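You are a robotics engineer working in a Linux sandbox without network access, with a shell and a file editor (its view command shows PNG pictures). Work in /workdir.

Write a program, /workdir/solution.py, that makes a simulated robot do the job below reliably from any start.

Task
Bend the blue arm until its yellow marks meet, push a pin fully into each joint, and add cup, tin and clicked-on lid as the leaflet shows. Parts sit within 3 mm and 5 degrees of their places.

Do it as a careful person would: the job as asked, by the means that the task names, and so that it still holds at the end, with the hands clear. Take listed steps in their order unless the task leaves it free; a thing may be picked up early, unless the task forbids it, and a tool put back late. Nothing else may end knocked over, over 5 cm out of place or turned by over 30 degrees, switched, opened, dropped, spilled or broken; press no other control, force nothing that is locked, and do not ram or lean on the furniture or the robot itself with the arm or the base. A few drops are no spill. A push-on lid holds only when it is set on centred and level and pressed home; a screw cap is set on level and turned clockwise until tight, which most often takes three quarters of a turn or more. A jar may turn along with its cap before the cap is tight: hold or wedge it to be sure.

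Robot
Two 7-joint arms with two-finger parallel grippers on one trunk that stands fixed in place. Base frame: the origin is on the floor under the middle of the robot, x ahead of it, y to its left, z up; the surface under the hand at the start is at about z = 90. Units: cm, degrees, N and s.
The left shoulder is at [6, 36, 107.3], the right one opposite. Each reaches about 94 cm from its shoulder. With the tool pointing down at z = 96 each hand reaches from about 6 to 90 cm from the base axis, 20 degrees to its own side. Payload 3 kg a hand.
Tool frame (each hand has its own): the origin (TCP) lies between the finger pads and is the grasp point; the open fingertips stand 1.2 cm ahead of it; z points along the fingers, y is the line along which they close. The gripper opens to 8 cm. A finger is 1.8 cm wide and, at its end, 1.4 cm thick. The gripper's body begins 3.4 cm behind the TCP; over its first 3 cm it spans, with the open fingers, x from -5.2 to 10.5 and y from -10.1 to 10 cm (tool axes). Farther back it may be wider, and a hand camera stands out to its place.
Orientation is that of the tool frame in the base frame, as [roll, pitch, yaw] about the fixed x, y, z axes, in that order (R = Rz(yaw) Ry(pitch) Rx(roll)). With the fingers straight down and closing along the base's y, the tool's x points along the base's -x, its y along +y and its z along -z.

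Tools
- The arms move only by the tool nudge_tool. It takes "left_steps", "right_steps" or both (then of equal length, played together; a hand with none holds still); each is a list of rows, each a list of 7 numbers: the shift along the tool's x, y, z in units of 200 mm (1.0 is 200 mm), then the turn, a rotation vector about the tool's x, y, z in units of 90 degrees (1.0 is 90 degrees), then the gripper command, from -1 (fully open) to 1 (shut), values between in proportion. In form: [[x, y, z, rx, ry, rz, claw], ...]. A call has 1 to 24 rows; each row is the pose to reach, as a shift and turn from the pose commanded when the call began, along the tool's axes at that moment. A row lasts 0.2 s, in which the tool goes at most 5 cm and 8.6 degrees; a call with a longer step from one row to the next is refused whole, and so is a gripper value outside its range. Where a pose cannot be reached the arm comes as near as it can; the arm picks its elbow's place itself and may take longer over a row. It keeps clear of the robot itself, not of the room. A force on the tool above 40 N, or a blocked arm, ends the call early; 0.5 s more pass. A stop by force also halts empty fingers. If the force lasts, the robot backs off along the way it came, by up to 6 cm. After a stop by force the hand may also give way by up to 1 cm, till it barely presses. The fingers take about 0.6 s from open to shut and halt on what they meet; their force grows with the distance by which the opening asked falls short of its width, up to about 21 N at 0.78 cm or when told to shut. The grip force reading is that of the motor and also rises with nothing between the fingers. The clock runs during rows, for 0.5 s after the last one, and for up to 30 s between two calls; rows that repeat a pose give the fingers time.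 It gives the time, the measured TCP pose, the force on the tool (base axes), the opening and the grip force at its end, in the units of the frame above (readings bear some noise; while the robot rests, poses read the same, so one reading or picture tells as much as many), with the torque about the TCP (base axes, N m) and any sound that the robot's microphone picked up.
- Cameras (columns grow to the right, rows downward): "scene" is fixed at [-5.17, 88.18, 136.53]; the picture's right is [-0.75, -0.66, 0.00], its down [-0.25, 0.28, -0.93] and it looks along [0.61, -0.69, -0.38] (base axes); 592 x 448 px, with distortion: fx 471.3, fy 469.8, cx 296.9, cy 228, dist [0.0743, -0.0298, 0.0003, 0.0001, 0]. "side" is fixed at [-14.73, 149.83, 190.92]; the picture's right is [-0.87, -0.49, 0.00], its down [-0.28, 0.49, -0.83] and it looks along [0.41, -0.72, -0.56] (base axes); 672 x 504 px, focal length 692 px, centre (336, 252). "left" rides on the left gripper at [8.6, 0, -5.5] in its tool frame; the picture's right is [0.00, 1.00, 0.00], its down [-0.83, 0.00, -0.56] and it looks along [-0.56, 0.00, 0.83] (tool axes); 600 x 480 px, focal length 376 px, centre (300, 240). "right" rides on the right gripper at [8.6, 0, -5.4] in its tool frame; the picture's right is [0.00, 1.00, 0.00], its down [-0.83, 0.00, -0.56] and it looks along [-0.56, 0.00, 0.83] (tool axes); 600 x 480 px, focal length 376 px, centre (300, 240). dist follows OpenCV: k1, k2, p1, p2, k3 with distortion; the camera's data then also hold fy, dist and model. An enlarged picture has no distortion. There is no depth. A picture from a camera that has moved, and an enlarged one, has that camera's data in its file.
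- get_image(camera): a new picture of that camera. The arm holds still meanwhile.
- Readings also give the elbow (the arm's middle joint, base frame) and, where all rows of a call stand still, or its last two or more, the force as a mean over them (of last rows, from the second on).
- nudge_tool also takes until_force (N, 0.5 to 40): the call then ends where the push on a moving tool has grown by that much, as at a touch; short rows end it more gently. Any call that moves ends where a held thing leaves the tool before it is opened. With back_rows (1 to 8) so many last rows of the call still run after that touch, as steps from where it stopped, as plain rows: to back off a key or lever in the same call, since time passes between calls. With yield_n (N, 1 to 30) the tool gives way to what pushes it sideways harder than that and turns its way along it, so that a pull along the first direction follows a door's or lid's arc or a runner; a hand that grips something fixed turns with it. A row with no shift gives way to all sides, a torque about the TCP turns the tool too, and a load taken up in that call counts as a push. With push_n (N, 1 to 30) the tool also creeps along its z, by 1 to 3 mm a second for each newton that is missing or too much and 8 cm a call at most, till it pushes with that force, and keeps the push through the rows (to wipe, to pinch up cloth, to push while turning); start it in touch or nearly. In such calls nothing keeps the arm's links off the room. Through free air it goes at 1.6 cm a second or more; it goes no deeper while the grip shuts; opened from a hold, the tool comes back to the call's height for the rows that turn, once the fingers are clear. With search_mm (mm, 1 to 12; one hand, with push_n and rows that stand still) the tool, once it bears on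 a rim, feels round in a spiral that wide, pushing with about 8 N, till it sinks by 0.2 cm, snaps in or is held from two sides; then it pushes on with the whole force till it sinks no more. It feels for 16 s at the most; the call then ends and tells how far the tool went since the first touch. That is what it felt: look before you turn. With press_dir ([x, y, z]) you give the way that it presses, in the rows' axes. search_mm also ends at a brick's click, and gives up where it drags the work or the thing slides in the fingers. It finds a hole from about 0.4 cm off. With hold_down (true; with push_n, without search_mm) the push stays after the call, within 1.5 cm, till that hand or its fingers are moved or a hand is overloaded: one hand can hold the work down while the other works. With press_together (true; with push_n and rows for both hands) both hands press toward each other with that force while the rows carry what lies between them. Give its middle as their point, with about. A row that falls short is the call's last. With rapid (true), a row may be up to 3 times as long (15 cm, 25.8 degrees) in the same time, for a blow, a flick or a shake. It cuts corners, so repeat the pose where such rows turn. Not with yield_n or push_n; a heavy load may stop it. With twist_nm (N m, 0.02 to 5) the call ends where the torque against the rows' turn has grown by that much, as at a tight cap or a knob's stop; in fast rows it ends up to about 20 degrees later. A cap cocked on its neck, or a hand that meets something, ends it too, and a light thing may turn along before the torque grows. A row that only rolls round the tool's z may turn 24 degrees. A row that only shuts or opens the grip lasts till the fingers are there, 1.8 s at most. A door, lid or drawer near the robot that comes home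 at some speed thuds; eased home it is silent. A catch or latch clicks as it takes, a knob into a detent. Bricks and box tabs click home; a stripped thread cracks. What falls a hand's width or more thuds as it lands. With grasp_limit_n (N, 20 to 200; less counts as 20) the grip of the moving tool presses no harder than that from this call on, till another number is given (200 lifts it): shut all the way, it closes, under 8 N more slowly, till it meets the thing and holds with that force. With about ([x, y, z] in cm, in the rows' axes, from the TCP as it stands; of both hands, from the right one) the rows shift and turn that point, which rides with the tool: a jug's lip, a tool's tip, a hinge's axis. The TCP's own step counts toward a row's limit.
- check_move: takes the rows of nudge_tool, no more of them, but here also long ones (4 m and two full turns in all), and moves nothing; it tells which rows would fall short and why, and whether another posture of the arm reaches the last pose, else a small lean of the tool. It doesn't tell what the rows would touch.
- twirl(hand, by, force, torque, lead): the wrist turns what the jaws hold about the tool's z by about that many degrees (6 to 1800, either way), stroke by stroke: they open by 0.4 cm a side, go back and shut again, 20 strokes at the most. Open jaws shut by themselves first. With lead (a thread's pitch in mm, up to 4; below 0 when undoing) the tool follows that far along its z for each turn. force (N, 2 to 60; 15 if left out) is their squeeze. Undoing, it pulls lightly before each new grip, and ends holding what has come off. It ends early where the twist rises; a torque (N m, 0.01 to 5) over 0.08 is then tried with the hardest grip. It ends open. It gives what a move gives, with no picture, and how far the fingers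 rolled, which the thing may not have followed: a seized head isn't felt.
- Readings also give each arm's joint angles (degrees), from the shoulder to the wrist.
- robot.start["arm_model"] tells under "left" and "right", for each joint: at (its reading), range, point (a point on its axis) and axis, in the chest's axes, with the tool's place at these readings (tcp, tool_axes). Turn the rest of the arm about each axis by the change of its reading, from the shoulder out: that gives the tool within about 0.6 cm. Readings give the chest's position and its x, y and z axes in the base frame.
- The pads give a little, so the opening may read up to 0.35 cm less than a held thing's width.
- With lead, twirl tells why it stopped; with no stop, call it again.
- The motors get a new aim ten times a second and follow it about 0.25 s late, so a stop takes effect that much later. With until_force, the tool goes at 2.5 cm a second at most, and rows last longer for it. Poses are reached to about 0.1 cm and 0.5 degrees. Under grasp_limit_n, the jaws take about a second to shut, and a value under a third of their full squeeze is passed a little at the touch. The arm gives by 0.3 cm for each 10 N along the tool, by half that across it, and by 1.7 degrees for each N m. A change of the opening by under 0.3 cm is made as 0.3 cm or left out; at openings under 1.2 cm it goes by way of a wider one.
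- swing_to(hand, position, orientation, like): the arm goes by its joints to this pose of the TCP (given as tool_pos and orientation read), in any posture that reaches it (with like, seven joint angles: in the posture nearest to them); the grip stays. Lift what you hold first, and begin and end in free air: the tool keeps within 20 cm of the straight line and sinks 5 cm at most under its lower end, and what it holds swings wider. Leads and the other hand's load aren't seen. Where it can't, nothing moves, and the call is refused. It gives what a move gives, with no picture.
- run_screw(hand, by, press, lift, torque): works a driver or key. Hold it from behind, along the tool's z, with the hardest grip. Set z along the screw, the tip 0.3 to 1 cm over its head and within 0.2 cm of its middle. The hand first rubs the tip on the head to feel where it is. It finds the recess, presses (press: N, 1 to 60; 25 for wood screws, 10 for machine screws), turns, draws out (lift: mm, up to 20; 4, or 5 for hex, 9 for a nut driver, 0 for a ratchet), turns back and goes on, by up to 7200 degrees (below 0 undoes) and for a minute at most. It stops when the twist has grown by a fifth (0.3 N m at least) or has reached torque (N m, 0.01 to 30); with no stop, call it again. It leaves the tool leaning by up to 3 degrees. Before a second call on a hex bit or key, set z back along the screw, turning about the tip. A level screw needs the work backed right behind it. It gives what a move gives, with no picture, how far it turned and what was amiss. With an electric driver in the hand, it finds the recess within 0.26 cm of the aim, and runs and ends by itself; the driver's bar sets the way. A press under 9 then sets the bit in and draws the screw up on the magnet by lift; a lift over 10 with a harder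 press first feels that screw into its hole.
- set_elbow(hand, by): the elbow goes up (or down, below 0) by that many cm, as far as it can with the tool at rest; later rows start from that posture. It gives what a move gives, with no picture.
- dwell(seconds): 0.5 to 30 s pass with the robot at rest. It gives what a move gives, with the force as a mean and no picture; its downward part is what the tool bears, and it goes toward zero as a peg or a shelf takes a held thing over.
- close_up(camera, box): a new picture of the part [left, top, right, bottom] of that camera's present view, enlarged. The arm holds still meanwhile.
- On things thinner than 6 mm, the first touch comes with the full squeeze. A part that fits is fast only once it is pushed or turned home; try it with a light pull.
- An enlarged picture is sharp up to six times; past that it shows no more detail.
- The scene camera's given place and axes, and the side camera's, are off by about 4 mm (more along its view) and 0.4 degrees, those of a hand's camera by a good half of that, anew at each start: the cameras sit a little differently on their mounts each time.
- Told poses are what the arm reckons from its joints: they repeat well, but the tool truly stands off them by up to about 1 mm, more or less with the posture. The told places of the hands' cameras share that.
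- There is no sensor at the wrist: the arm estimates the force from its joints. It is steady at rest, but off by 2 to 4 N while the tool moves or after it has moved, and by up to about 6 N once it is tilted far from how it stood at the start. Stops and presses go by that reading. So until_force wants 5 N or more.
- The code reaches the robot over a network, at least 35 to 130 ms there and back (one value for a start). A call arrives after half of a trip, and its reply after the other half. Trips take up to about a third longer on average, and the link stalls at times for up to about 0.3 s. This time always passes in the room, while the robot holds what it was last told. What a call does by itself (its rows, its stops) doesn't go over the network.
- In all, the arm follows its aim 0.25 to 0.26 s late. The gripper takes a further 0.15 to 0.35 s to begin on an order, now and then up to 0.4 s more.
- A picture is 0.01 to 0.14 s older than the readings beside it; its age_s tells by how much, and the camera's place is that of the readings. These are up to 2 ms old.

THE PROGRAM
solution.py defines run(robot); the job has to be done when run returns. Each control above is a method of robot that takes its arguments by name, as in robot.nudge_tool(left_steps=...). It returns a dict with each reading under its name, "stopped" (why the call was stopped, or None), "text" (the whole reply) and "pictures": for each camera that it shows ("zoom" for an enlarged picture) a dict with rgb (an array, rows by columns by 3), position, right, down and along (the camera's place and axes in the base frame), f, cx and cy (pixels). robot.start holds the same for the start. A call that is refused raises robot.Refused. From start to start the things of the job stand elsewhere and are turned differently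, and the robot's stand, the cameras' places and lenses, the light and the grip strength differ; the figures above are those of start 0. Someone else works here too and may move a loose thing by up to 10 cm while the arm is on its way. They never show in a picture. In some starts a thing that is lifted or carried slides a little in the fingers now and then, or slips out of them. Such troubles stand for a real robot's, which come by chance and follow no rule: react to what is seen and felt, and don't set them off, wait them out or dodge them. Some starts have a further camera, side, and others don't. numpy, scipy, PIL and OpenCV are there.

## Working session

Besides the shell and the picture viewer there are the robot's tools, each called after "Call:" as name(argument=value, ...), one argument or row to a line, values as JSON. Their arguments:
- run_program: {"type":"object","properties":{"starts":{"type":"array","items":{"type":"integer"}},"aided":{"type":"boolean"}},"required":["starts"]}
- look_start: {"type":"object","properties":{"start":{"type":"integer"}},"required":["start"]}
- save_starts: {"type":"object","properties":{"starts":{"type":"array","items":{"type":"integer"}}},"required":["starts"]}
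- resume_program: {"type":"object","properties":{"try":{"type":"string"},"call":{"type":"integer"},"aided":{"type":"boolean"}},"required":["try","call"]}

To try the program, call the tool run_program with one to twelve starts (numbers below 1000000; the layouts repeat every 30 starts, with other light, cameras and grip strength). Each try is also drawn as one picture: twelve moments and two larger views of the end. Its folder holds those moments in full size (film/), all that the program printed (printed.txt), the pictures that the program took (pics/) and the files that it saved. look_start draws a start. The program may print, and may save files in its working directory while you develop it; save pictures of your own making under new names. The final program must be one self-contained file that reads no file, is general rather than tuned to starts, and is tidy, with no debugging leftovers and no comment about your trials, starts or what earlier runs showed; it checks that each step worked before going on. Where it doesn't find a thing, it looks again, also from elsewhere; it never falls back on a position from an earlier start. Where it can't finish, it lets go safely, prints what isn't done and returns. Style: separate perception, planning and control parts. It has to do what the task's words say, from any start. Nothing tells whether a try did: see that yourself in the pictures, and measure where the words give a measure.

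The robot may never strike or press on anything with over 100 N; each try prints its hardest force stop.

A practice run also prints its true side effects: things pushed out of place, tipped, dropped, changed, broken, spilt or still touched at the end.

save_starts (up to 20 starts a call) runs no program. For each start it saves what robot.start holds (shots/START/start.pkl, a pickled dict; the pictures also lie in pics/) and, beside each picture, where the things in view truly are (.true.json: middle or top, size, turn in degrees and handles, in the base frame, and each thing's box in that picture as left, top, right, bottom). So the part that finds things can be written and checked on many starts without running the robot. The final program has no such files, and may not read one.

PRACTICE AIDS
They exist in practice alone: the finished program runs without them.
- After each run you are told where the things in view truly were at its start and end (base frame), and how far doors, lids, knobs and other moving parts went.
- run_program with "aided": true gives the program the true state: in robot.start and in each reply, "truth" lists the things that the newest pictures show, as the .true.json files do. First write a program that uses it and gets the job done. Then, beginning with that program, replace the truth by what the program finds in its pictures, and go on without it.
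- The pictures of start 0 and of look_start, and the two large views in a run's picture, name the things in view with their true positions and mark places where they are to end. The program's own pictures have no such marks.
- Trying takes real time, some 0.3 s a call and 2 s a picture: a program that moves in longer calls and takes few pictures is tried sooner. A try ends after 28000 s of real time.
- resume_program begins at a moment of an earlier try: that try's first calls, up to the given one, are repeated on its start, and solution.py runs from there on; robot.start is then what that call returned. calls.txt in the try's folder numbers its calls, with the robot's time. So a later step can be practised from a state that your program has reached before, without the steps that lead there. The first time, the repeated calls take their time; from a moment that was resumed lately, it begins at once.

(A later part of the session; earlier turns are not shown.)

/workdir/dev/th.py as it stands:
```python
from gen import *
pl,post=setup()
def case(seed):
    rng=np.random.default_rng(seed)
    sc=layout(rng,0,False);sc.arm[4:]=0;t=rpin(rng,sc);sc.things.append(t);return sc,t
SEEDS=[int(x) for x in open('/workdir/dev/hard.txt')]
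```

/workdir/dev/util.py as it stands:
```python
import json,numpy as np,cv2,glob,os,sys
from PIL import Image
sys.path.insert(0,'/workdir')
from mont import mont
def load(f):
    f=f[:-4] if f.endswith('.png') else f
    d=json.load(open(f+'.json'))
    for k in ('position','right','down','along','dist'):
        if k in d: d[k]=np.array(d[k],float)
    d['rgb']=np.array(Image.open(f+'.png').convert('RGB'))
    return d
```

```bash
cd /workdir; sed -n '/^# Perception/,/^# Perception: keeping the scene/p' solution.py | head -470
```

```text
# Perception: pictures, and fitting shapes to the edges in them
# --------------------------------------------------------------------------


class View:
    """A picture of a hand's camera, with the tool's pose and the fingers' opening."""

    def __init__(self, picture, hand, tool, gap):
        self.hand, self.tool, self.gap = hand, tool, gap
        self.rgb = picture["rgb"].astype(np.float32)
        self.f = float(picture["f"])
        self.centre = vec(picture["cx"] - 0.5, picture["cy"] - 0.5)
        self.size = vec(self.rgb.shape[1], self.rgb.shape[0])
        told = np.column_stack([picture["right"], picture["down"], picture["along"]])
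        self.told = Pose(picture["position"], Rotation.from_matrix(told).as_matrix())
        self.camera = self.told
        self.shows_arm = False

    def project(self, points, camera=None):
        camera = camera or self.camera
        local = (np.asarray(points) - camera.p) @ camera.R
        return self.f * local[..., :2] / np.maximum(local[..., 2:], 0.1) + self.centre

    def rays(self, pixels):
        flat = (np.asarray(pixels, float) - self.centre) / self.f
        return np.concatenate([flat, np.ones(flat.shape[:-1] + (1,))], -1) @ self.camera.R.T

    def on_level(self, pixels, height):
        rays = self.rays(pixels)
        return self.camera.p + rays * (height - self.camera.p[2]) / np.minimum(rays[..., 2:], -1e-3)

    def inside(self, pixels, margin=2):
        return ((pixels > margin) & (pixels < self.size - 1 - margin)).all(-1)

    def sample(self, pixels, image=None):
        """The image at an array of pixels of shape (m, n, 2)."""
        grid = np.ascontiguousarray(pixels, np.float32)
        return cv2.remap(self.rgb if image is None else image, grid, None, cv2.INTER_LINEAR,
                         borderMode=cv2.BORDER_REPLICATE)

    def fingers(self):
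        return [] if self.gap is None else [(solid, self.tool) for solid in finger_solids(self.gap, 0.15)]

    def mask(self, placed):
        """The pixels that the fingers and the placed solids cover."""
        covered = np.zeros(self.rgb.shape[:2], np.uint8)
        for item, pose in self.fingers() + list(placed):
            corners = pose(item.corners)
            if ((corners - self.camera.p) @ self.camera.z).max() > 1:
                outline = cv2.convexHull(np.clip(self.project(corners), -3e4, 3e4).round().astype(np.int32))
                cv2.fillConvexPoly(covered, outline, 1)
        return cv2.dilate(covered, np.ones((3, 3))) > 0

    def at(self, image, points):
        """The image's values at an array of points of shape (m, n, 3); NaN outside the picture."""
        pixels = self.project(points)
        return np.where(self.inside(pixels, 0), self.sample(pixels, image), np.nan)

    def sees(self, points, others=()):
        """Which points lie in the picture and are hidden neither by fingers nor by the others."""
        rays = points - self.camera.p
        depth = first_hit(self.fingers() + list(others), self.camera.p, rays)[0]
        return self.inside(self.project(points)) & (depth > 1 - 0.2 / np.linalg.norm(rays, axis=1))

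    def shows(self, thing, others, share):
        """Whether all of a thing lies in the picture, and that share of it in plain sight."""
        skin = thing.skin()
        return self.inside(self.project(skin)).all() and self.sees(skin, others).mean() > share


def tinted(rgb, tint):
    return np.log(rgb + 8.0) @ np.asarray(tint, np.float32)


def first_hit(placed, eye, rays):
    """For each ray, how far along it the first of the placed solids is, and that one's number."""
    depth = np.full((len(placed) + 1, len(rays)), np.inf)
    for i, (item, pose) in enumerate(placed):
        if isinstance(item, Solid):
            depth[i] = item.hit((eye - pose.p) @ pose.R, rays @ pose.R)
    return depth.min(0), depth.argmin(0)


def corners_of(placed):
    return np.vstack([pose(item.corners) for item, pose in placed])


class Edges:
    """Points on the edges of placed shapes that a view should show, and where it does show them."""

    def __init__(self, view, placed, others=(), spacing=0.4):
        self.view = view
        eye = view.camera.p
        ends, share, pieces, owner, first = [], [], [], [], 0
        for i, (item, pose) in enumerate(placed):
            if item.tint is not None:
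                pairs = item.edges((eye - pose.p) @ pose.R)
                length = np.linalg.norm(item.corners[pairs[:, 0]] - item.corners[pairs[:, 1]], axis=1)
                count = np.ceil(length / (spacing if isinstance(item, Solid) else spacing / 2)).astype(int)
                ends.append(np.repeat(pairs, count, 0) + first)
                share += [(np.arange(c) + 0.5) / c for c in count]
                pieces.append(np.repeat(count, count))
                owner.append(np.full(count.sum(), i))
            first += len(item.corners)
        self.ends, self.owner = np.vstack(ends), np.concatenate(owner)
        self.share = np.concatenate(share + [np.zeros(0)])[:, None]
        corners = corners_of(placed)
        self.pixels = view.project(self.points(corners))
        along = view.project(corners[self.ends[:, 1]]) - view.project(corners[self.ends[:, 0]])
        self.lengths = np.linalg.norm(along, axis=1) / np.concatenate(pieces)
        normals = unit(np.column_stack([along[:, 1], -along[:, 0]]))
        middles = view.project(np.array([pose(item.middle) for item, pose in placed]))[self.owner]
        self.normals = normals * np.sign((normals * (self.pixels - middles)).sum(1))[:, None]
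        self.tints = np.array([item.tint or METAL for item, _ in placed], np.float32)[self.owner]
        self.depth = (self.points(corners) - eye) @ view.camera.z
        self.keep(view.inside(self.pixels, 4) & (self.depth > 3))
        self.keep(view.sees(self.points(corners), list(placed) + list(others)))
        beyond = view.rays(self.pixels + self.normals * (0.08 * view.f / self.depth)[:, None])
        blockers = list(placed) + view.fingers()
        depth, behind = first_hit(blockers, eye, beyond)
        kinds = [item.tint for item, _ in placed] + [None] * len(view.fingers())
        alike = np.array([isinstance(placed[o][0], Solid) and not placed[o][0].creases
                          and kinds[o] == kinds[b] for o, b in zip(self.owner, behind)], bool)
        self.keep(np.isinf(depth) | (~alike & (depth > self.depth - 0.5)))
        self.found = np.zeros(len(self.pixels), bool)
        self.seen = self.pixels

    def keep(self, chosen):
        for name in ("ends", "share", "owner", "pixels", "lengths", "normals", "tints", "depth"):
            setattr(self, name, getattr(self, name)[chosen])

    def points(self, corners):
        return corners[self.ends[:, 0]] * (1 - self.share) + corners[self.ends[:, 1]] * self.share

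    def search(self, reach):
        """Look for each edge up to reach (cm) to either side of where it is expected."""
        if not len(self.pixels):
            return self
        view = self.view
        span = max(2.5, reach * view.f / np.median(self.depth))
        step = max(0.5, span / 24)
        pad = max(3, round(2.0 * max(1.0, view.f / 800) / step))
        half = math.ceil(span / step) + pad
        offsets = np.arange(-half, half + 1) * step
        grid = self.pixels[:, None] + offsets[:, None] * self.normals[:, None]
        across = (self.normals @ vec((0, 1), (-1, 0)))[:, None]
        colours = sum(view.sample(grid + across * k) for k in (-1.5, -0.5, 0.5, 1.5)) / 4
        logs = np.log(colours + 8.0)
        sums = np.cumsum(np.pad(logs, ((0, 0), (1, 0), (0, 0))), 1)
        k = np.arange(pad, len(offsets) - pad)
        jump = ((sums[:, k] - sums[:, k - pad]) - (sums[:, k + 1 + pad] - sums[:, k + 1])) / pad
        bare = ~self.tints.any(1)
        strength = np.where(bare[:, None], 1.5 * np.abs(jump).mean(2), np.einsum("mkc,mc->mk", jump, self.tints))
        score = np.sqrt(np.maximum(strength, 0)) * np.exp(-0.5 * (offsets[k] / (1.2 * span)) ** 2)
        best = score.argmax(1)
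        rows = np.arange(len(best))
        window = colours[rows[:, None], k[best][:, None] + np.arange(-pad, pad + 1)]
        change = window[:, 0] - window[:, -1]
        slope = np.maximum(-np.einsum("mkc,mc->mk", np.diff(window, axis=1), change), 0) ** 2
        fine = (slope * (np.arange(-pad, pad) + 0.5)).sum(1) / np.maximum(slope.sum(1), 1e-9)
        self.found = (strength[rows, best] > 0.07) & (best > 0) & (best < len(k) - 1)
        self.seen = self.pixels + self.normals * (offsets[k[best]] + fine * step)[:, None]
        return self

    def misfit(self, corners, camera):
        """How far (cm) each edge point lies from the edge that was found for it."""
        off = ((self.view.project(self.points(corners), camera) - self.seen) * self.normals).sum(1)
        return off * self.depth / self.view.f


class Fit:
    """The result of fit_edges: values, their covariance, and the number, length and share of edges that agree."""

    def __init__(self, values, covariance, edges, agree):
        self.values, self.covariance, self.edges, self.agree = values, covariance, edges, agree
        self.count = int(sum(a.sum() for a in agree))
        self.length = sum(e.lengths[a].sum() for e, a in zip(edges, agree))
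        self.quality = self.count / max(1, sum(len(a) for a in agree))

    @property
    def evenness(self):
        """The share of edges that agree among those of the direction that fares worst."""
        normals = np.vstack([edges.normals * np.sqrt(edges.lengths)[:, None] for edges in self.edges])
        agreeing = normals[np.concatenate(self.agree)]
        return eigvalsh(agreeing.T @ agreeing, normals.T @ normals + 1e-6 * np.eye(2))[0]

    def by_group(self, sizes):
        """For consecutive groups of so many shapes: how many edge points show, and which share of them agrees."""
        group = np.repeat(np.arange(len(sizes)), sizes)[np.concatenate([edges.owner for edges in self.edges])]
        shown = np.bincount(group, minlength=len(sizes))
        return shown, np.bincount(group, np.concatenate(self.agree), len(sizes)) / np.maximum(shown, 1)


def fit_edges(views, shape, prior, covariance, reaches, camera=None, others=(), spacing=0.4, tolerance=0.06):
    """Move shape(values) until its edges lie on those in the views.

    camera(values, number) gives a view's camera where that is being estimated too.
    """
    values = np.array(prior, float)
    stiffness = np.linalg.inv(covariance)
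    camera = camera or (lambda _, i: views[i].camera)

    def misfits(v):
        corners = corners_of(shape(v))
        return [e.misfit(corners, camera(v, i)) for i, e in enumerate(edges)]

    for reach in reaches:
        for i, view in enumerate(views):
            view.camera = camera(values, i)
        edges = [Edges(view, shape(values), others, spacing).search(reach) for view in views]
        found = np.concatenate([e.found for e in edges])
        noise = np.concatenate([np.maximum(0.025, 0.4 * e.depth / e.view.f)
                                * math.sqrt(max(1.0, len(e.depth) / 30)) for e in edges])
        start = np.concatenate(misfits(values))
        slopes = np.column_stack([(np.concatenate(misfits(values + 1e-3 * d)) - start) / 1e-3
                                  for d in np.eye(len(values))])
        change = np.zeros(len(values))
        for scale in (1.0, 0.5, 0.3, 0.2, 0.2):
            off = start + slopes @ change
            weight = found / noise ** 2 / (1 + (off / max(0.04, scale * reach)) ** 2) ** 2
            normal = slopes.T @ (weight[:, None] * slopes) + stiffness
            change = -np.linalg.solve(normal, slopes.T @ (weight * start) + stiffness @ (values - prior))
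        values = values + change
    for i, view in enumerate(views):
        view.camera = camera(values, i)
    agree = [e.found & (np.abs(off) < np.maximum(tolerance, 0.9 * e.depth / e.view.f))
             for e, off in zip(edges, misfits(values))]
    return Fit(values, np.linalg.inv(normal), edges, agree)


# --------------------------------------------------------------------------
# Perception: finding the blue arm, the pin holder and the leaflet
# --------------------------------------------------------------------------

# The part of the table that is searched, and the size of a cell in its maps.
AREA_X, AREA_Y, CELL = (26.0, 95.0), (-75.0, 75.0), 0.5


def table_cells(height, cell=CELL):
    xs, ys = np.meshgrid(np.arange(*AREA_X, cell), np.arange(*AREA_Y, cell))
    return np.dstack([xs, ys, np.full(xs.shape, height)])


def blueness(view):
    tint = tinted(view.rgb, BLUE)
    return np.clip((tint - np.median(tint) - 0.2) / 0.3, 0, 1)


def darkness(view):
    light = tinted(view.rgb, (0, 0, 1))
    return np.clip((np.percentile(light, 65) - light) / 0.8, 0, 1)


def hull(views, quality, height, hiders=()):
    """A map at some height of how much of a quality each cell has in the view that shows the least of it."""
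    maps = [view.at(np.where(view.mask(hiders), np.nan, quality(view)).astype(np.float32), table_cells(height))
            for view in views]
    return np.nan_to_num(np.fmin.reduce(maps), nan=0.3)


def standing_out(field, outline, turn):
    """For each cell, by how much the field is higher within an outline placed there than just outside."""
    half = math.ceil((np.linalg.norm(outline, axis=1).max() + 2) / CELL)
    inner = np.zeros((2 * half + 1,) * 2, np.uint8)
    corners = outline @ spin(Z * turn)[:2, :2].T / CELL + half
    cv2.fillConvexPoly(inner, (16 * corners).round().astype(np.int32), 1, shift=4)
    outer = cv2.dilate(inner, np.ones((7, 7))) - inner
    inner -= cv2.erode(inner, np.ones((9, 9)))
    return cv2.filter2D(field.astype(np.float32), -1, inner / inner.sum() - outer / outer.sum())


def best_cell(scores):
    """The score, place and turn of the best cell among maps for several turns."""
    turn = max(scores, key=lambda turn: scores[turn].max())
    return scores[turn].max(), table_cells(TABLE).reshape(-1, 3)[scores[turn].argmax()], turn


def find_base(views):
    """The likeliest place and yaw of the blue arm's base."""
    disc = standing_out(hull(views, blueness, TABLE + BASE_TOP - 0.5), circle(7.4), 0)
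    plate = hull(views, darkness, TABLE + PLATE_TOP / 2)
    _, place, yaw = best_cell({turn: 2 * disc + standing_out(plate, rectangle(*PLATE), turn)
                               for turn in range(-180, 180, 3)})
    return np.append(place, yaw)


def find_angle(views, values, joint, others):
    """A joint's angle, tried from all over its range. The joints before it have to be known."""
    def link(angle):
        frame = link_poses(with_angle(values, joint, angle[0]))[joint + 1]
        return [(item, frame) for item in LINKS[joint + 1]]

    hiders = blue_arm(values, joint + 1) + list(others)
    fits = [fit_edges(views, link, [angle], np.eye(1) * 8.0 ** 2, (1.2, 0.6, 0.3), None, hiders, 0.6, 0.15)
            for angle in np.arange(*JOINT_RANGES[joint], 8.0) + 4]
    return max(fits, key=lambda fit: fit.count * fit.quality).values[0]


def find_holder(views, others):
    dark = hull(views, darkness, TABLE + 3, others)
    score, place, turn = best_cell({turn: standing_out(dark, HOLDER.corners[:4, :2], turn)
                                    for turn in range(0, 180, 3)})
    return Pose(place, spin(Z * turn)) if score > 0.4 else None


def find_leaflet(views, others):
    """The leaflet's frame, or None. Its print is the same in several views where they meet its face."""
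    prints = []
    for view in views:
        light = tinted(view.rgb, (0.5, 0.5, 0))
        detail = cv2.GaussianBlur(light, (0, 0), 3) - cv2.GaussianBlur(light, (0, 0), 10)
        covered = cv2.dilate(view.mask(others).astype(np.uint8), np.ones((15, 15)))
        prints.append(np.where(covered, np.nan, np.clip(detail / 0.1, -1, 1)).astype(np.float32))
    across, window = np.arange(-90.0, 90.0), np.ones(round(LEAFLET_WIDTH))

    def face(plane):
        frame = Pose(vec(0, 20, TABLE) + plane[0] * heading(plane[1]), spin(Z * plane[1]))
        sheet = frame(np.linspace(0.02, 0.9, 22)[:, None, None] * LEAFLET_RISE + across[:, None] * Y)
        return frame, np.array([view.at(image, sheet) for view, image in zip(views, prints)])

    def likeness(plane):
        seen = np.nan_to_num(face(plane)[1])
        return np.convolve((seen.sum(0) ** 2 - (seen ** 2).sum(0)).mean(0), window, "same")

    plane = (0, 0)
    for distances, turns in ((np.arange(55, 100), range(-36, 37, 3)), ((-0.5, 0, 0.5), range(-2, 3))):
        plane = max(((plane[0] + d, plane[1] + t) for d in distances for t in turns),
                    key=lambda plane: likeness(plane).max())
    alike, (frame, seen) = likeness(plane), face(plane)
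    printed = np.nansum(np.abs(seen) - 0.35, (0, 1)) / np.maximum(20, np.isfinite(seen).sum((0, 1)))
    middle = np.where(alike > 0.6 * alike.max(), np.convolve(printed, window, "same"), -np.inf).argmax()
    return frame.shifted(frame.R[:, 1] * across[middle]) if alike.max() > 8 else None


# --------------------------------------------------------------------------
# Perception: finding the loose parts
# --------------------------------------------------------------------------

# How each part can come to rest: the rise of its axis, and the height of its frame.
RESTS = {"pin": ((0, HEAD_RADIUS), (90, HEAD_HALF)), "cup": ((90, 0), (8, 1.76), (-90, CUP_TOP)),
         "tin": ((90, 0), (9, 1.68), (-90, TIN_TOP), (-7, 2.85)), "lid": ((90, 0), (-35, 2.62))}
# The point on each part's axis that catches the eye, and how far from it the eye may be caught.
EYE_CATCHER = {"pin": (0.0, 0.6), "cup": (2.8, 2.0), "tin": (4.0, 3.0), "lid": (1.5, 2.0)}
GRAIN = 0.15


def resting_axes(rise, step):
    """The directions, step degrees apart, of a part's axis that rises by so much."""
    turns = range(0, 360, step) if abs(rise) < 90 else (0,)
    return [heading(turn) * polar(rise)[0] + Z * polar(rise)[1] for turn in turns]


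def log_slopes(view, blur):
    """How the logarithms of the colours change along rows and columns, per blur pixels."""
    logs = cv2.GaussianBlur(np.log(view.rgb + 8.0), (0, 0), 0.9 * blur)
    return [cv2.Sobel(logs, cv2.CV_32F, *order, scale=blur / 8) for order in ((1, 0), (0, 1))]


def eye_catchers(view, kind, others):
    """Pixels at which a part of some kind may be, the likeliest first."""
    scale = view.f * max(0.5, -view.camera.z[2]) / (view.camera.p[2] - TABLE)
    free = ~view.mask([part for part in others if part[0] is not LINKS[0][0]])
    reddish, yellowish = tinted(view.rgb, (1, -1, 0)), tinted(view.rgb, (0, 1, -1))
    if kind == "pin":
        cue = cv2.GaussianBlur(np.float32(free & (reddish > 0.65) & (yellowish < 0.4)), (0, 0), 0.5 * scale) / 0.3
    elif kind == "cup":
        cue = cv2.GaussianBlur(np.float32(free & (reddish > 0.25) & (yellowish > 0.5)), (0, 0), 1.8 * scale) / 0.2
    else:
        u, v = (np.tanh(slope.mean(2) / 0.08) * free for slope in log_slopes(view, max(1.0, GRAIN * scale)))
        uu, uv, vv = (cv2.GaussianBlur(product, (0, 0), 1.6 * scale) for product in (u * u, u * v, v * v))
        cue = ((uu + vv) / 2 - np.hypot((uu - vv) / 2, uv)) / 0.025
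    rows, columns = np.nonzero((cue > 1) & (cue >= cv2.dilate(cue, np.ones((round(1.5 * scale),) * 2))) & free)
    pixels = np.column_stack([columns, rows])[np.argsort(-cue[rows, columns])]
    spots = view.on_level(pixels, TABLE + 1)
    on_table = (spots[:, 0] > AREA_X[0]) & (spots[:, 0] < AREA_X[1]) & (np.abs(spots[:, 1]) < AREA_Y[1])
    return pixels[on_table & (np.linalg.norm(spots - view.camera.p, axis=1) < 80)][:8]


def matching_poses(view, kind, pixel, rests, scene, others):
    """Resting poses of a part near a pixel, the one whose outline lies best on the picture's edges first."""
    along, reach = EYE_CATCHER[kind]
    floor = scene.floor_at(view.on_level(pixel, TABLE + 1.5))
    grain = max(1.0, GRAIN * view.f / ((view.on_level(pixel, floor + 1) - view.camera.p) @ view.camera.z))
    slopes = log_slopes(view, grain)
    steps = np.arange(-round(reach / GRAIN), round(reach / GRAIN) + 1) * grain
    shifts = np.array(list(itertools.product(steps, steps)))
    found = []
    for rise, height in rests:
        for axis in resting_axes(rise, 12):
            def pose_at(spot):
                return frame_on(view.on_level(spot, floor + height + along * axis[2]) - along * axis, axis)

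            edges = Edges(view, Thing(kind, pose_at(pixel)).placed(), others, 0.5)
            if len(edges.pixels) > 8:
                across = sum(view.sample(edges.pixels + shifts[:, None], slope) * edges.normals[:, i:i + 1]
                             for i, slope in enumerate(slopes))
                strength = np.where(edges.tints.any(1), -(across * edges.tints).sum(2), np.abs(across.mean(2)))
                scores = np.tanh(strength / 0.1).sum(1) / (len(edges.pixels) + 8)
                found.append((scores.max(), pose_at(pixel + shifts[scores.argmax()])))
    return [pose for _, pose in sorted(found, key=lambda match: -match[0])]


def distinct(poses):
    """Those of the poses whose axes differ well from all before them."""
    kept = []
    for pose in poses:
        if all(angle_between(pose.z, other.z) > 30 for other in kept):
            kept.append(pose)
    return kept


def fit_part(kind, guess, views, others, spread, frame=np.eye(3), reaches=(0.5, 0.25, 0.12), close=False, spacing=0.3):
    """A part's pose near a guess, and the fit. spread holds the shifts and turns to expect in a frame."""
    pivot = guess(Z * EYE_CATCHER[kind][0])

    def pose_of(values):
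        turn = spin(frame @ values[3:])
        return Pose(pivot + frame @ values[:3] + turn @ (guess.p - pivot), turn @ guess.R)

    def shape(values):
        return list(zip((CLOSE_PARTS if close else PARTS)[kind], itertools.repeat(pose_of(values))))

    fit = fit_edges(views, shape, np.zeros(6), np.diag(np.square(spread)), reaches,
                    others=others, spacing=spacing, tolerance=0.07)
    return pose_of(fit.values), fit


def settled(kind, pose, scene):
    """The resting pose that is nearest to a pose. A part may lean where it lies on something."""
    rise = 90 - angle_between(pose.z, Z)
    rest, height = min(RESTS[kind], key=lambda rest: abs(rest[0] - rise))
    axis = pose.z if 5 < abs(rest - rise) < 20 else heading(azimuth(pose.z)) * polar(rest)[0] + Z * polar(rest)[1]
    return frame_on(np.append(pose.p[:2], scene.floor_at(pose.p) + height), axis)


def best_of(fits):
    return max(fits, key=lambda pair: pair[1].count * pair[1].quality)


def fit_resting(kind, guess, views, scene, others):
    """A resting pose near a guess. A pin's shaft is tried at several angles, as its gleam and shadow mislead."""
    lying = abs(guess.z[2]) < 0.95
    spread = (0.6, 0.6, 0.02) + ((1.5, 1.5, 15) if lying else (0.2, 0.2, 0.2))
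    pose, fit = fit_part(kind, settled(kind, guess, scene), views, others, spread)
    if kind == "pin" and lying and fit.quality < 0.9:
        turned = [Pose(pose.p, spin(Z * turn) @ pose.R) for turn in (-12, -6, 6, 12)]
        pose, fit = best_of([(pose, fit)] + [fit_part(kind, other, views, others, spread, reaches=(0.15, 0.1))
                                             for other in turned])
    return settled(kind, pose, scene), fit


# --------------------------------------------------------------------------
# Perception: keeping the scene up to date
```

Call:
run_program(
  starts=[18,19,20,21,22,23],
)

```text
start 18: the program ran to its end; ended at 819 s after 439 calls; force stops 0; side effects: none; picture: runs/056_start18/film.png
truly, at the start (base frame, cm): red locking pin middle [49.8, 9.0, 90.8], turned 107.0 degrees; red locking pin middle [63.9, 12.8, 90.8], turned 93.0 degrees; red locking pin middle [64.8, 36.5, 90.8], turned -43.0 degrees; red locking pin middle [43.2, 20.8, 90.8], turned -93.0 degrees; small shaker tin middle [40.8, -34.8, 93.5], turned 178.0 degrees; small orange cup middle [66.0, -39.4, 92.6], turned -163.0 degrees; small shaker lid middle [53.2, -36.3, 91.7], turned -161.0 degrees; blue upper arm middle [60.6, -7.6, 105.8], turned to 30.0 degrees (shut -30.0, open 45.0); blue turret middle [59.0, -1.2, 96.9], turned to 30.0 degrees (shut -45.0, open 60.0); pin holder middle [55.0, 21.0, 92.0], turned -90.0 degrees; blue wrist middle [70.9, -25.6, 105.1], turned to 45.0 degrees (shut -45.0, open 75.0); blue forearm middle [69.1, -17.6, 108.7], turned to -60.0 degrees (shut -90.0, open 15.0); leaflet middle [84.4, 14.0, 103.3], turned -80.0 degrees
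truly, at the end (base frame, cm): red locking pin middle [57.2, -15.4, 106.8], turned -90.0 degrees; red locking pin middle [57.2, -6.8, 118.2], turned -90.0 degrees; red locking pin middle [57.1, -1.2, 102.4], turned -90.0 degrees; red locking pin middle [55.6, 3.2, 94.1], turned -102.0 degrees; small shaker tin middle [57.3, -22.1, 104.8], turned 118.0 degrees; small orange cup middle [52.7, -15.0, 93.4], turned 137.0 degrees; small shaker lid middle [57.3, -22.2, 109.2], turned -147.0 degrees
truly, parts that move: blue upper arm turns from -30 (shut) to 45 (open) degrees: 30 at the start, 0.1 to 30 on the way, 0.3 at the end; blue turret turns from -45 (shut) to 60 (open) degrees: 30 at the start, 0 to 30 on the way, 0.3 at the end; blue wrist turns from -45 (shut) to 75 (open) degrees: 45 at the start, -1 to 45 on the way, 0.2 at the end; blue forearm turns from -90 (shut) to 15 (open) degrees: -60 at the start, -60 to 4.6 on the way, 0.1 at the end
Turret pin: the pin is not where it was.
Done.

start 19: the program ran to its end; ended at 632 s after 348 calls; force stops 0; side effects: none; picture: runs/056_start19/film.png
truly, at the start (base frame, cm): red locking pin middle [65.4, 28.9, 90.8], turned -118.0 degrees; red locking pin middle [43.6, 38.4, 90.8], turned 172.0 degrees; red locking pin middle [52.2, 38.5, 90.8], turned -180.0 degrees; red locking pin middle [49.5, 28.0, 90.8], turned 123.0 degrees; small shaker tin middle [63.0, -41.6, 93.5], turned -159.0 degrees; small orange cup middle [46.5, -19.5, 92.6], turned 61.0 degrees; small shaker lid middle [58.9, -21.9, 91.7], turned 33.0 degrees; blue upper arm middle [65.6, 7.4, 105.8], turned to 30.0 degrees (shut -30.0, open 45.0); blue wrist middle [75.9, -10.6, 105.1], turned to 45.0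 degrees (shut -45.0, open 75.0); blue forearm middle [74.1, -2.6, 108.7], turned to -60.0 degrees (shut -90.0, open 15.0); blue turret middle [64.0, 13.8, 96.9], turned to 30.0 degrees (shut -45.0, open 60.0); pin holder middle [60.0, 36.0, 92.0], turned -90.0 degrees; leaflet middle [89.3, 38.5, 103.3], turned -75.0 degrees
truly, at the end (base frame, cm): red locking pin middle [65.4, 28.9, 90.8], turned -118.0 degrees; red locking pin middle [62.3, 8.4, 118.3], turned -89.0 degrees; red locking pin middle [62.2, 13.8, 102.3], turned -91.0 degrees; red locking pin middle [60.6, 18.2, 94.1], turned 78.0 degrees; small shaker tin middle [63.0, -41.6, 93.5], turned -159.0 degrees; small orange cup middle [46.5, -19.5, 92.6], turned 61.0 degrees; small shaker lid middle [58.9, -21.9, 91.7], turned 33.0 degrees
truly, parts that move: blue upper arm turns from -30 (shut) to 45 (open) degrees: 30 at the start, -0.3 to 30.2 on the way, -0.3 at the end; blue wrist turns from -45 (shut) to 75 (open) degrees: 45 at the start, -0.3 to 45 on the way, 0 at the end; blue forearm turns from -90 (shut) to 15 (open) degrees: -60 at the start, -60 to 0.1 on the way, -0.2 at the end; blue turret turns from -45 (shut) to 60 (open) degrees: 30 at the start, -0.1 to 30.7 on the way, 1 at the end
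Turret pin: a swing was stopped: stopped (left hand): the held thing left the tool; the commanded pose is now the measured one.
Check: the pin slipped out of the fingers.
Wrist pin: there is no way to bring the pin to its place.
Wrist pin: there is no way to bring the pin to its place.
Wrist pin: there is no way to bring the pin to its place.
Wrist pin: there is no way to bring the pin to its place.
Wrist pin: there is no way to bring the pin to its place.
Wrist pin: there is no way to bring the pin to its place.
Wrist pin: there is no way to bring the pin to its place.
Wrist pin: there is no way to bring the pin to its place.
Wrist pin: there is no way to bring the pin to its place.
Wrist pin: there is no way to bring the pin to its place.
Wrist pin: there is no way to bring the pin to its place.
Wrist pin: there is no way to bring the pin to its place.
Wrist pin: there is no way to bring the pin to its place.
Wrist pin: there is no way to bring the pin to its place.
Wrist pin: there is no way to bring the pin to its place.
Wrist pin: there is no way to bring the pin to its place.
Wrist pin: there is no way to bring the pin to its place.
Wrist pin: there is no way to bring the pin to its place.
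Wrist pin: there is no way to bring the pin to its place.
Wrist pin: there is no way to bring the pin to its place.
Not done: wrist pin, tin, lid, cup.

start 20: the program ran to its end; ended at 720 s after 399 calls; force stops 0; side effects: none; picture: runs/056_start20/film.png
truly, at the start (base frame, cm): red locking pin middle [62.9, 17.1, 90.8], turned 115.0 degrees; red locking pin middle [65.2, 29.6, 90.8], turned -41.0 degrees; red locking pin middle [43.4, 14.2, 90.8], turned -63.0 degrees; red locking pin middle [45.5, 20.3, 90.8], turned 83.0 degrees; small shaker tin middle [62.0, -38.7, 93.5], turned 95.0 degrees; small orange cup middle [42.1, -25.5, 92.6], turned 51.0 degrees; small shaker lid middle [54.4, -45.8, 91.7], turned 13.0 degrees; blue upper arm middle [60.6, -2.6, 105.8], turned to 30.0 degrees (shut -30.0, open 45.0); blue turret middle [59.0, 3.8, 96.9], turned to 30.0 degrees (shut -45.0, open 60.0); pin holder middle [55.0, 26.0, 92.0], turned -90.0 degrees; blue forearm middle [69.1, -12.6, 108.7], turned to -60.0 degrees (shut -90.0, open 15.0); blue wrist middle [70.9, -20.6, 105.1], turned to 45.0 degrees (shut -45.0, open 75.0); leaflet middle [85.8, 28.9, 103.3], turned -77.0 degrees
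truly, at the end (base frame, cm): red locking pin middle [57.2, -1.7, 118.2], turned -90.0 degrees; red locking pin middle [57.2, -10.3, 106.8], turned -89.0 degrees; red locking pin middle [57.1, 3.8, 102.4], turned -92.0 degrees; red locking pin middle [55.6, 8.2, 94.1], turned 56.0 degrees; small shaker tin middle [57.3, -17.0, 104.8], turned 119.0 degrees; small orange cup middle [52.7, -9.9, 93.4], turned -69.0 degrees; small shaker lid middle [57.3, -17.1, 109.2], turned 41.0 degrees
truly, parts that move: blue upper arm turns from -30 (shut) to 45 (open) degrees: 30 at the start, -0.1 to 30 on the way, 0.1 at the end; blue turret turns from -45 (shut) to 60 (open) degrees: 30 at the start, -0.2 to 30.1 on the way, 0.2 at the end; blue forearm turns from -90 (shut) to 15 (open) degrees: -60 at the start, -60 to 4.5 on the way, 0.3 at the end; blue wrist turns from -45 (shut) to 75 (open) degrees: 45 at the start, -0.5 to 45.1 on the way, 0.3 at the end
Turret pin: the pin is not where it was.
Done.

start 21: the program ran to its end; ended at 818 s after 442 calls; force stops 0; side effects: none; picture: runs/056_start21/film.png
truly, at the start (base frame, cm): red locking pin middle [39.5, 33.8, 90.8], turned 165.0 degrees; red locking pin middle [37.9, 9.7, 90.8], turned -179.0 degrees; red locking pin middle [31.9, 12.8, 90.8], turned -140.0 degrees; red locking pin middle [62.0, 33.8, 90.8], turned 142.0 degrees; small shaker tin middle [55.9, -20.4, 93.5], turned 68.0 degrees; small orange cup middle [65.9, -26.2, 92.6], turned 42.0 degrees; small shaker lid middle [41.4, -26.5, 91.7], turned -82.0 degrees; blue upper arm middle [60.6, 2.4, 105.8], turned to 30.0 degrees (shut -30.0, open 45.0); blue turret middle [59.0, 8.8, 96.9], turned to 30.0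 degrees (shut -45.0, open 60.0); blue forearm middle [69.1, -7.6, 108.7], turned to -60.0 degrees (shut -90.0, open 15.0); blue wrist middle [70.9, -15.6, 105.1], turned to 45.0 degrees (shut -45.0, open 75.0); pin holder middle [55.0, 31.0, 92.0], turned -90.0 degrees; leaflet middle [80.7, 29.0, 103.3], turned -94.0 degrees
truly, at the end (base frame, cm): red locking pin middle [57.2, 3.3, 118.2], turned -92.0 degrees; red locking pin middle [57.1, 8.8, 102.4], turned -92.0 degrees; red locking pin middle [55.6, 13.2, 94.1], turned 57.0 degrees; red locking pin middle [57.2, -5.3, 106.8], turned -83.0 degrees; small shaker tin middle [57.2, -12.0, 104.9], turned 79.0 degrees; small orange cup middle [52.7, -4.9, 93.4], turned -17.0 degrees; small shaker lid middle [57.2, -12.0, 109.3], turned -70.0 degrees
truly, parts that move: blue upper arm turns from -30 (shut) to 45 (open) degrees: 30 at the start, 0.1 to 30.1 on the way, 0.2 at the end; blue turret turns from -45 (shut) to 60 (open) degrees: 30 at the start, -0.5 to 30.2 on the way, 0.1 at the end; blue forearm turns from -90 (shut) to 15 (open) degrees: -60 at the start, -60 to 4.5 on the way, 0.3 at the end; blue wrist turns from -45 (shut) to 75 (open) degrees: 45 at the start, -0.8 to 45 on the way, -0 at the end
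Done.

start 22: the program ran to its end; ended at 734 s after 406 calls; force stops 0; side effects: none; picture: runs/056_start22/film.png
truly, at the start (base frame, cm): red locking pin middle [46.7, 35.0, 90.8], turned 159.0 degrees; red locking pin middle [41.4, 7.6, 90.8], turned 154.0 degrees; red locking pin middle [66.5, 27.8, 90.8], turned 153.0 degrees; red locking pin middle [46.2, 25.1, 90.8], turned -36.0 degrees; small shaker tin middle [63.6, -29.2, 93.5], turned -125.0 degrees; small orange cup middle [72.1, -30.6, 92.6], turned 81.0 degrees; small shaker lid middle [46.7, -18.2, 91.7], turned 124.0 degrees; blue wrist middle [75.9, -10.6, 105.1], turned to 45.0 degrees (shut -45.0, open 75.0); blue upper arm middle [65.6, 7.4, 105.8], turned to 30.0 degrees (shut -30.0, open 45.0); blue forearm middle [74.1, -2.6, 108.7], turned to -60.0 degrees (shut -90.0, open 15.0); blue turret middle [64.0, 13.8, 96.9], turned to 30.0 degrees (shut -45.0, open 60.0); pin holder middle [60.0, 36.0, 92.0], turned -90.0 degrees; leaflet middle [92.1, 28.5, 103.3], turned -71.0 degrees
truly, at the end (base frame, cm): red locking pin middle [62.3, -0.4, 106.8], turned -89.0 degrees; red locking pin middle [62.1, 13.8, 102.4], turned -90.0 degrees; red locking pin middle [62.2, 8.2, 118.2], turned -90.0 degrees; red locking pin middle [60.6, 18.2, 94.1], turned 102.0 degrees; small shaker tin middle [62.5, -7.1, 104.9], turned -96.0 degrees; small orange cup middle [57.8, 0.0, 93.4], turned 36.0 degrees; small shaker lid middle [62.5, -7.1, 109.3], turned 140.0 degrees
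truly, parts that move: blue wrist turns from -45 (shut) to 75 (open) degrees: 45 at the start, -0.9 to 45.1 on the way, -0.4 at the end; blue upper arm turns from -30 (shut) to 45 (open) degrees: 30 at the start, -0.6 to 30.2 on the way, 0.2 at the end; blue forearm turns from -90 (shut) to 15 (open) degrees: -60 at the start, -60 to 4.5 on the way, 0.2 at the end; blue turret turns from -45 (shut) to 60 (open) degrees: 30 at the start, -0.1 to 30.4 on the way, 0.5 at the end
Turret pin: a swing was stopped: stopped (right hand): the held thing left the tool; the commanded pose is now the measured one.
Check: the pin slipped out of the fingers.
Done.

start 23: the program ran to its end; ended at 785 s after 296 calls; force stops 0; side effects: none; picture: runs/056_start23/film.png
truly, at the start (base frame, cm): red locking pin middle [79.8, -28.6, 90.8], turned -127.0 degrees; red locking pin middle [68.6, -7.0, 90.8], turned -145.0 degrees; red locking pin middle [47.0, -8.7, 90.8], turned -126.0 degrees; red locking pin middle [46.1, -31.6, 90.8], turned -128.0 degrees; small shaker tin middle [68.5, -54.5, 93.5], turned -25.0 degrees; small orange cup middle [52.4, -71.2, 92.6], turned 129.0 degrees; small shaker lid middle [57.0, -63.0, 91.7], turned 77.0 degrees; pin holder middle [60.0, -4.0, 92.0], turned -90.0 degrees; blue upper arm middle [65.6, -32.6, 105.8], turned to 30.0 degrees (shut -30.0, open 45.0); blue forearm middle [74.1, -42.6, 108.7], turned to -60.0 degrees (shut -90.0, open 15.0); blue turret middle [64.0, -26.2, 96.9], turned to 30.0 degrees (shut -45.0, open 60.0); blue wrist middle [75.9, -50.6, 105.1], turned to 45.0 degrees (shut -45.0, open 75.0)
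truly, at the end (base frame, cm): red locking pin middle [83.3, -40.1, 90.8], turned 44.0 degrees; red locking pin middle [62.2, -26.2, 102.4], turned -91.0 degrees; red locking pin middle [60.5, -21.8, 94.1], turned 37.0 degrees; red locking pin middle [62.3, -31.7, 118.2], turned -89.0 degrees; small shaker tin middle [68.5, -54.5, 93.5], turned -25.0 degrees; small orange cup middle [52.4, -71.2, 92.6], turned 129.0 degrees; small shaker lid middle [57.0, -63.0, 91.7], turned 77.0 degrees; blue wrist middle [62.5, -41.7, 104.9], turned to 0.9 degrees (shut -45.0, open 75.0); blue forearm middle [64.8, -36.3, 111.0], turned to 0.4 degrees (shut -90.0, open 15.0); blue upper arm middle [62.3, -29.4, 108.3], turned to 0.0 degrees (shut -30.0, open 45.0)
truly, parts that move: blue upper arm turns from -30 (shut) to 45 (open) degrees: 30 at the start, -0.3 to 30.1 on the way, 0 at the end; blue forearm turns from -90 (shut) to 15 (open) degrees: -60 at the start, -60 to 0.6 on the way, 0.4 at the end; blue turret turns from -45 (shut) to 60 (open) degrees: 30 at the start, 0.1 to 30.7 on the way, 1 at the end; blue wrist turns from -45 (shut) to 75 (open) degrees: 45 at the start, 0.9 to 45.1 on the way, 0.9 at the end
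Wrist pin: there is no way to bring the pin to its place.
Wrist pin: there is no way to bring the pin to its place.
Wrist pin: there is no way to bring the pin to its place.
Wrist pin: there is no way to bring the pin to its place.
Wrist pin: there is no way to bring the pin to its place.
Wrist pin: there is no way to bring the pin to its place.
Wrist pin: there is no way to bring the pin to its place.
Wrist pin: there is no way to bring the pin to its place.
Wrist pin: there is no way to bring the pin to its place.
Wrist pin: there is no way to bring the pin to its place.
Wrist pin: there is no way to bring the pin to its place.
Wrist pin: there is no way to bring the pin to its place.
Wrist pin: there is no way to bring the pin to its place.
Wrist pin: there is no way to bring the pin to its place.
Wrist pin: there is no way to bring the pin to its place.
Wrist pin: there is no way to bring the pin to its place.
Wrist pin: there is no way to bring the pin to its place.
Not done: wrist pin, tin, lid, cup.
```

View /workdir/runs/056_start19/film.png

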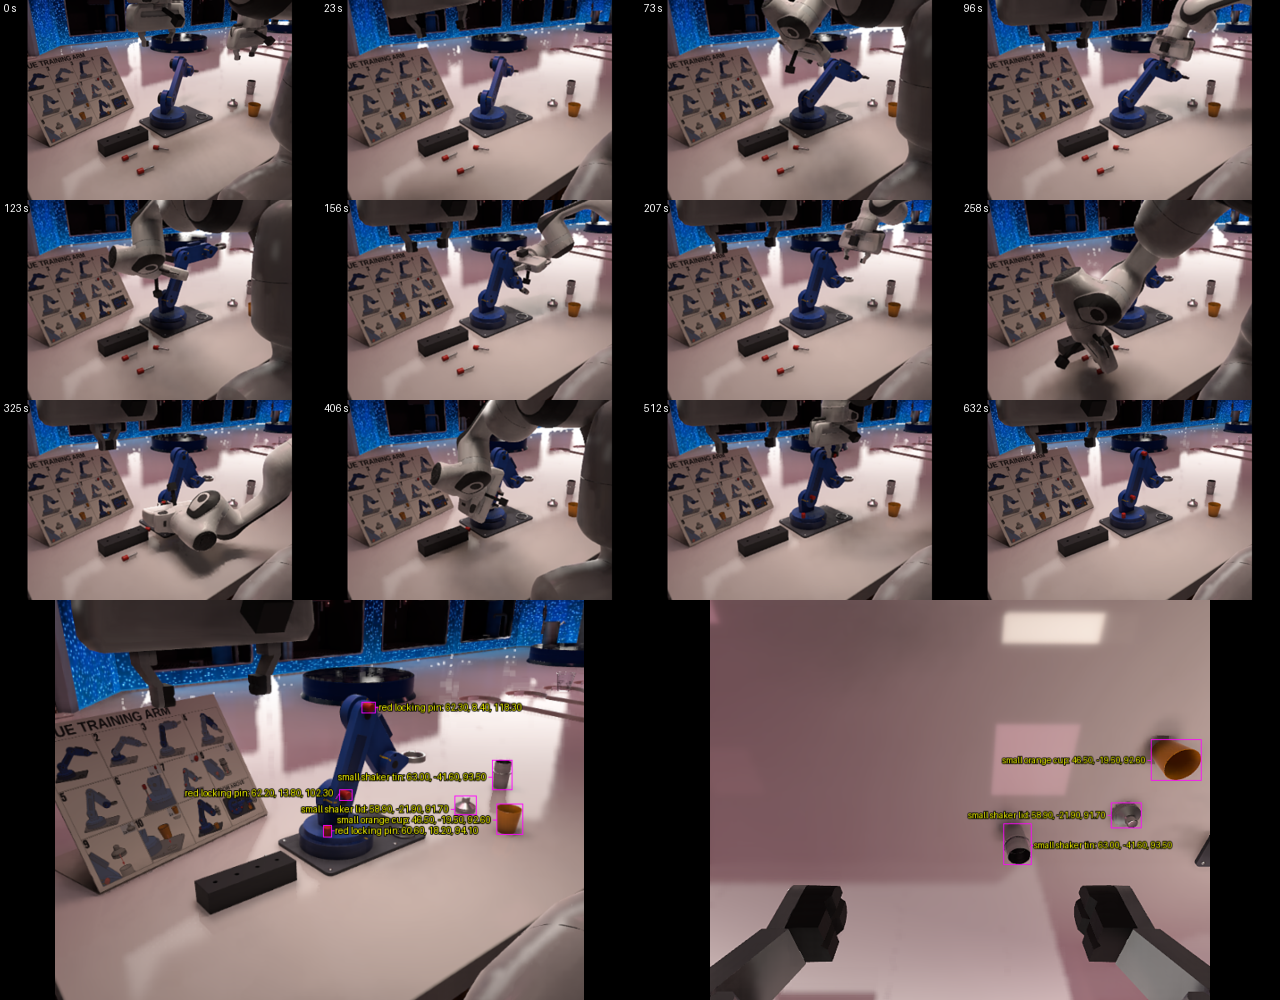

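View /workdir/runs/056_start23/film.png

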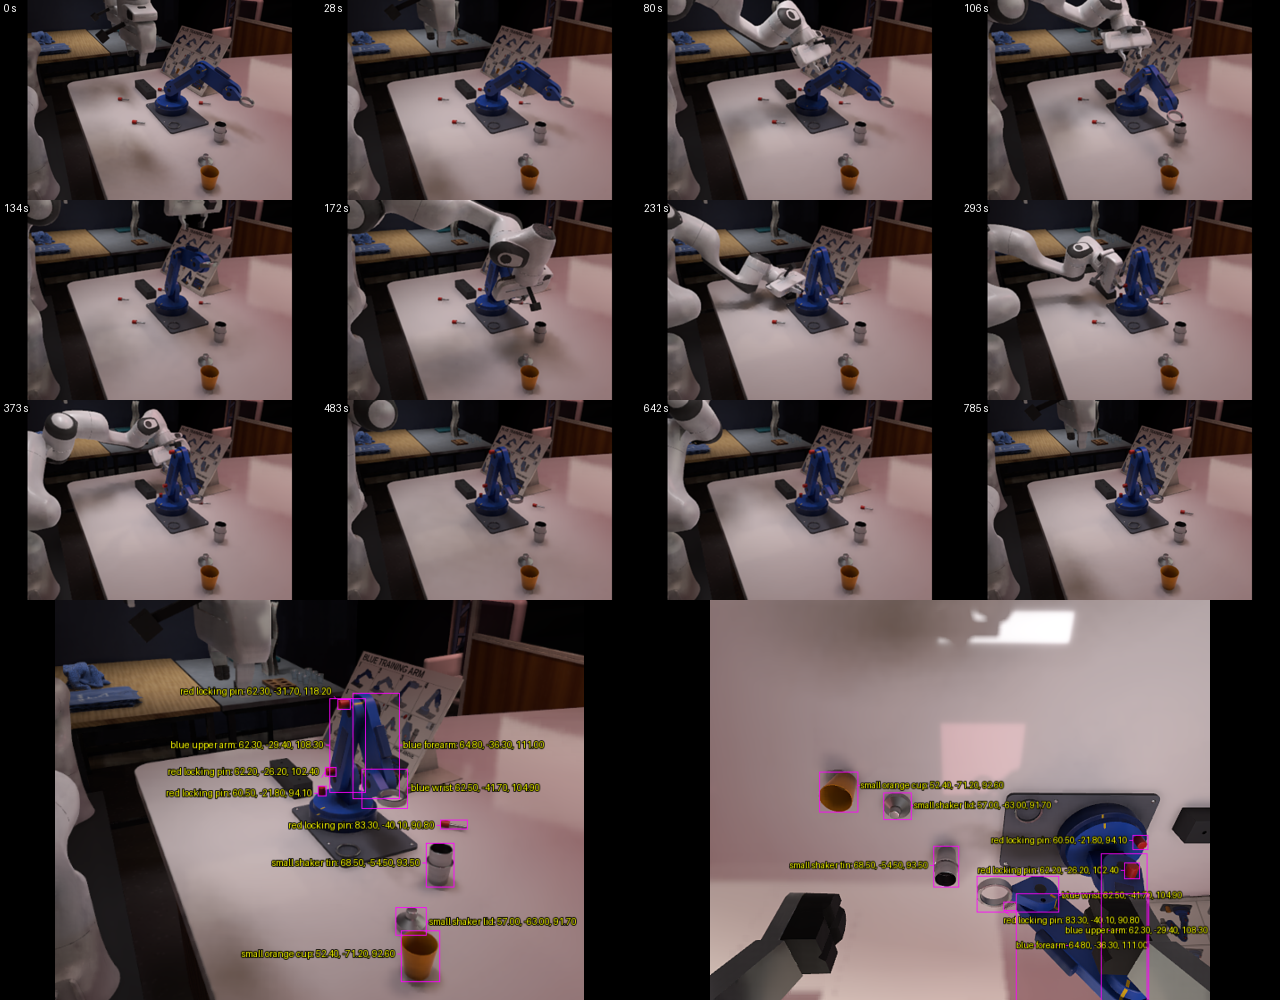

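```bash
cd /workdir; cat dev/env.py; ls dev; ls runs/056_start19/pics | tail -8; ls runs/056_start19/pics | wc -l; ls runs/056_start23/pics | wc -l; ls shots
```

```text
from util import *
import pickle
for f in sorted(glob.glob('/workdir/src/*.py')): exec(compile(open(f).read(),f,'exec'))
def start(s): return pickle.load(open(f'/workdir/shots/{s}/start.pkl','rb'))
def chains(s):
    st=start(s);ch=Pose(st['chest position'],np.array(st['chest axes']).T)
    return {h:Chain(st['arm_model'][h],ch) for h in HANDS}
CAMR=np.column_stack([[0,1,0],unit([-0.8265,0,-0.5629]),unit([-0.5629,0,0.8265])])
def mkview(f,hand='right',gap=8):
    d=load(f);v=View(d,hand,None,gap);v.tool=v.told@Pose((8.6,0,-5.45),CAMR).inverse();v.name=f;return v
def draw(e,agree=None,k=1):
    im=np.clip(255*(e.view.rgb/255)**0.7,0,255).astype(np.uint8);im=cv2.resize(im,None,fx=k,fy=k,interpolation=cv2.INTER_CUBIC)
    for i,p in enumerate(e.pixels):
        c=(0,255,0) if agree is not None and agree[i] else (255,0,0)
        cv2.circle(im,tuple(int(round(a*16)) for a in (p+.5)*k-.5),12,c,-1,cv2.LINE_AA,4)
    return Image.fromarray(im)
def log(*a): pass
ba0.py
c1.py
c10.py
c11.py
c12.py
c13.py
c14.py
c15.py
c16.py
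c2.py
c3.py
c4.py
c5.py
c6.py
c7.py
c8.py
c9.py
cam.npy
cast.py
data.py
e1.py
e2.py
e3.py
e4.py
e5.py
e6.py
e7.py
e8.py
ed.py
env.py
fitpin.py
fitrev.py
fitshape.py
gen.py
gh1.py
gh2.py
gh3.py
gh4.py
gh5.py
gh6.py
gh7.py
handview.py
hard.txt
hardset.py
ih1.py
ih10.py
ih11.py
ih12.py
ih13.py
ih2.py
ih3.py
ih4.py
ih5.py
ih6.py
ih7.py
ih8.py
ih9.py
ihdata.py
ik1.py
lib0.py
lib1.py
log.py
null1.py
ov.py
ov2.py
ov3.py
s_cup.py
s_cup2.py
s_drop.py
s_hop.py
s_lid.py
s_search.py
s_see.py
shape.json
shape0.py
sl.sh
solution_036.py
src_backup_1030
src_backup_1410
sv13.py
sv13b.py
sv14.py
sv15.py
sv16.py
sw1.py
sw2.py
sw3.py
sw4.py
sw5.py
sw6.py
sw7.py
sw8.py
t1.py
t2.py
t3.py
t4.py
tb.py
tc.py
tf.py
th.py
th1.py
th2.py
th3.py
th4.py
th5.py
tpick.py
tpin0.py
tpin1.py
tplan.py
tq.py
tr.py
tscene.py
tv.py
tv2.py
util.py
v1.py
382_left.json
382_left.png
384_left.json
384_left.png
387_left.json
387_left.png
390_left.json
390_left.png
158
144
0
1
10
11
120
121
122
123
124
125
126
127
128
129
130
131
132
133
134
135
136
137
150
151
2
3
4
5
6
7
8
9
```

```bash
cd /workdir; cat dev/tscene.py; cat dev/hardset.py | head -60; cat dev/th5.py; tail -30 runs/056_start23/calls.txt | head -12
```

```text
def truth_scene(truth):
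    sc=Scene();T={}
    for t in truth:
        n=t['name'];c=np.array(t['centre'],float)
        T[n]=t
        if 'pin holder' in n: sc.furniture['holder']=(HOLDER,Pose(c-2*Z,spin(Z*t['yaw'])))
        elif 'leaflet' in n:
            R=spin(Z*(t['yaw']+90));sc.furniture['leaflet']=(LEAFLET,Pose(vec(c[0],c[1],90)-R@X*9.6,R))
        elif 'locking pin' in n:
            u=heading(t['yaw']+90);sc.things.append(Thing('pin',frame_on(c-1.8*u,u)))
        else:
            for k in ('tin','lid','cup'):
                if n.endswith(k): sc.things.append(Thing(k,frame_on(vec(c[0],c[1],90),Z)))
    p=T['blue turret']['pivot']
    sc.arm=vec(p[0],p[1],90,0,*[T['blue '+k]['now'] for k in ('turret','upper arm','forearm','wrist')])
    return sc
from gen import *
pl,post=setup();out=[]
for seed in range(int(sys.argv[1]),int(sys.argv[2])):
    rng=np.random.default_rng(seed)
    sc=layout(rng,0,False);sc.arm[4:]=0;t=rpin(rng,sc);sc.things.append(t)
    r=t.middle-sc.arm[:3]
    if r[0]<-15 or (r[0]<-9 and r[1]>36): continue
    tr=Transfers(pl,sc,post)
    if not tr.picks([t],[h for h in HOLDS['pin'] if h.cost<0.2]) and not tr.picks([t],HOLDS['pin']): print(seed,flush=True)
from th import *
for s in (519,990,158,194,287,436,546,672,740,1027,1382):
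    sc,t=case(s);L=sc.furniture['leaflet'][1]
    txt=f"{s} base {sc.arm[:2]} pin {(t.pose(Z*1.8)-sc.arm[:3])[:2].round(0)} leaf {(L.p-sc.arm[:3])[:2].round(0)} {azimuth(L.R[:,0]):.0f} shifts {len(free_shifts(sc,t))}"
    for ang in ((0,0,0,0),(30,30,-60,45),(0,30,-60,45),(-40,30,-60,45)):
        sc.arm[4:]=ang
        w=pl.clear_ways(pusher_probes(sc,t));r=[len(pl.reachable(h,w,post(h),300,6)) for h in HANDS]
        txt+=f' | {len(w)} {r} p{len(Transfers(pl,sc,post).picks([t],HOLDS["pin"]))}'
    print(txt,flush=True)
267 660.8 s nudge_tool
268 662.7 s swing_to
269 664.9 s swing_to
270 667.1 s swing_to
271 667.2 s get_image
272 671.4 s swing_to
273 671.4 s get_image
274 684.0 s swing_to
275 684.0 s get_image
276 696.2 s swing_to
277 697.6 s swing_to
278 699.0 s swing_to
```

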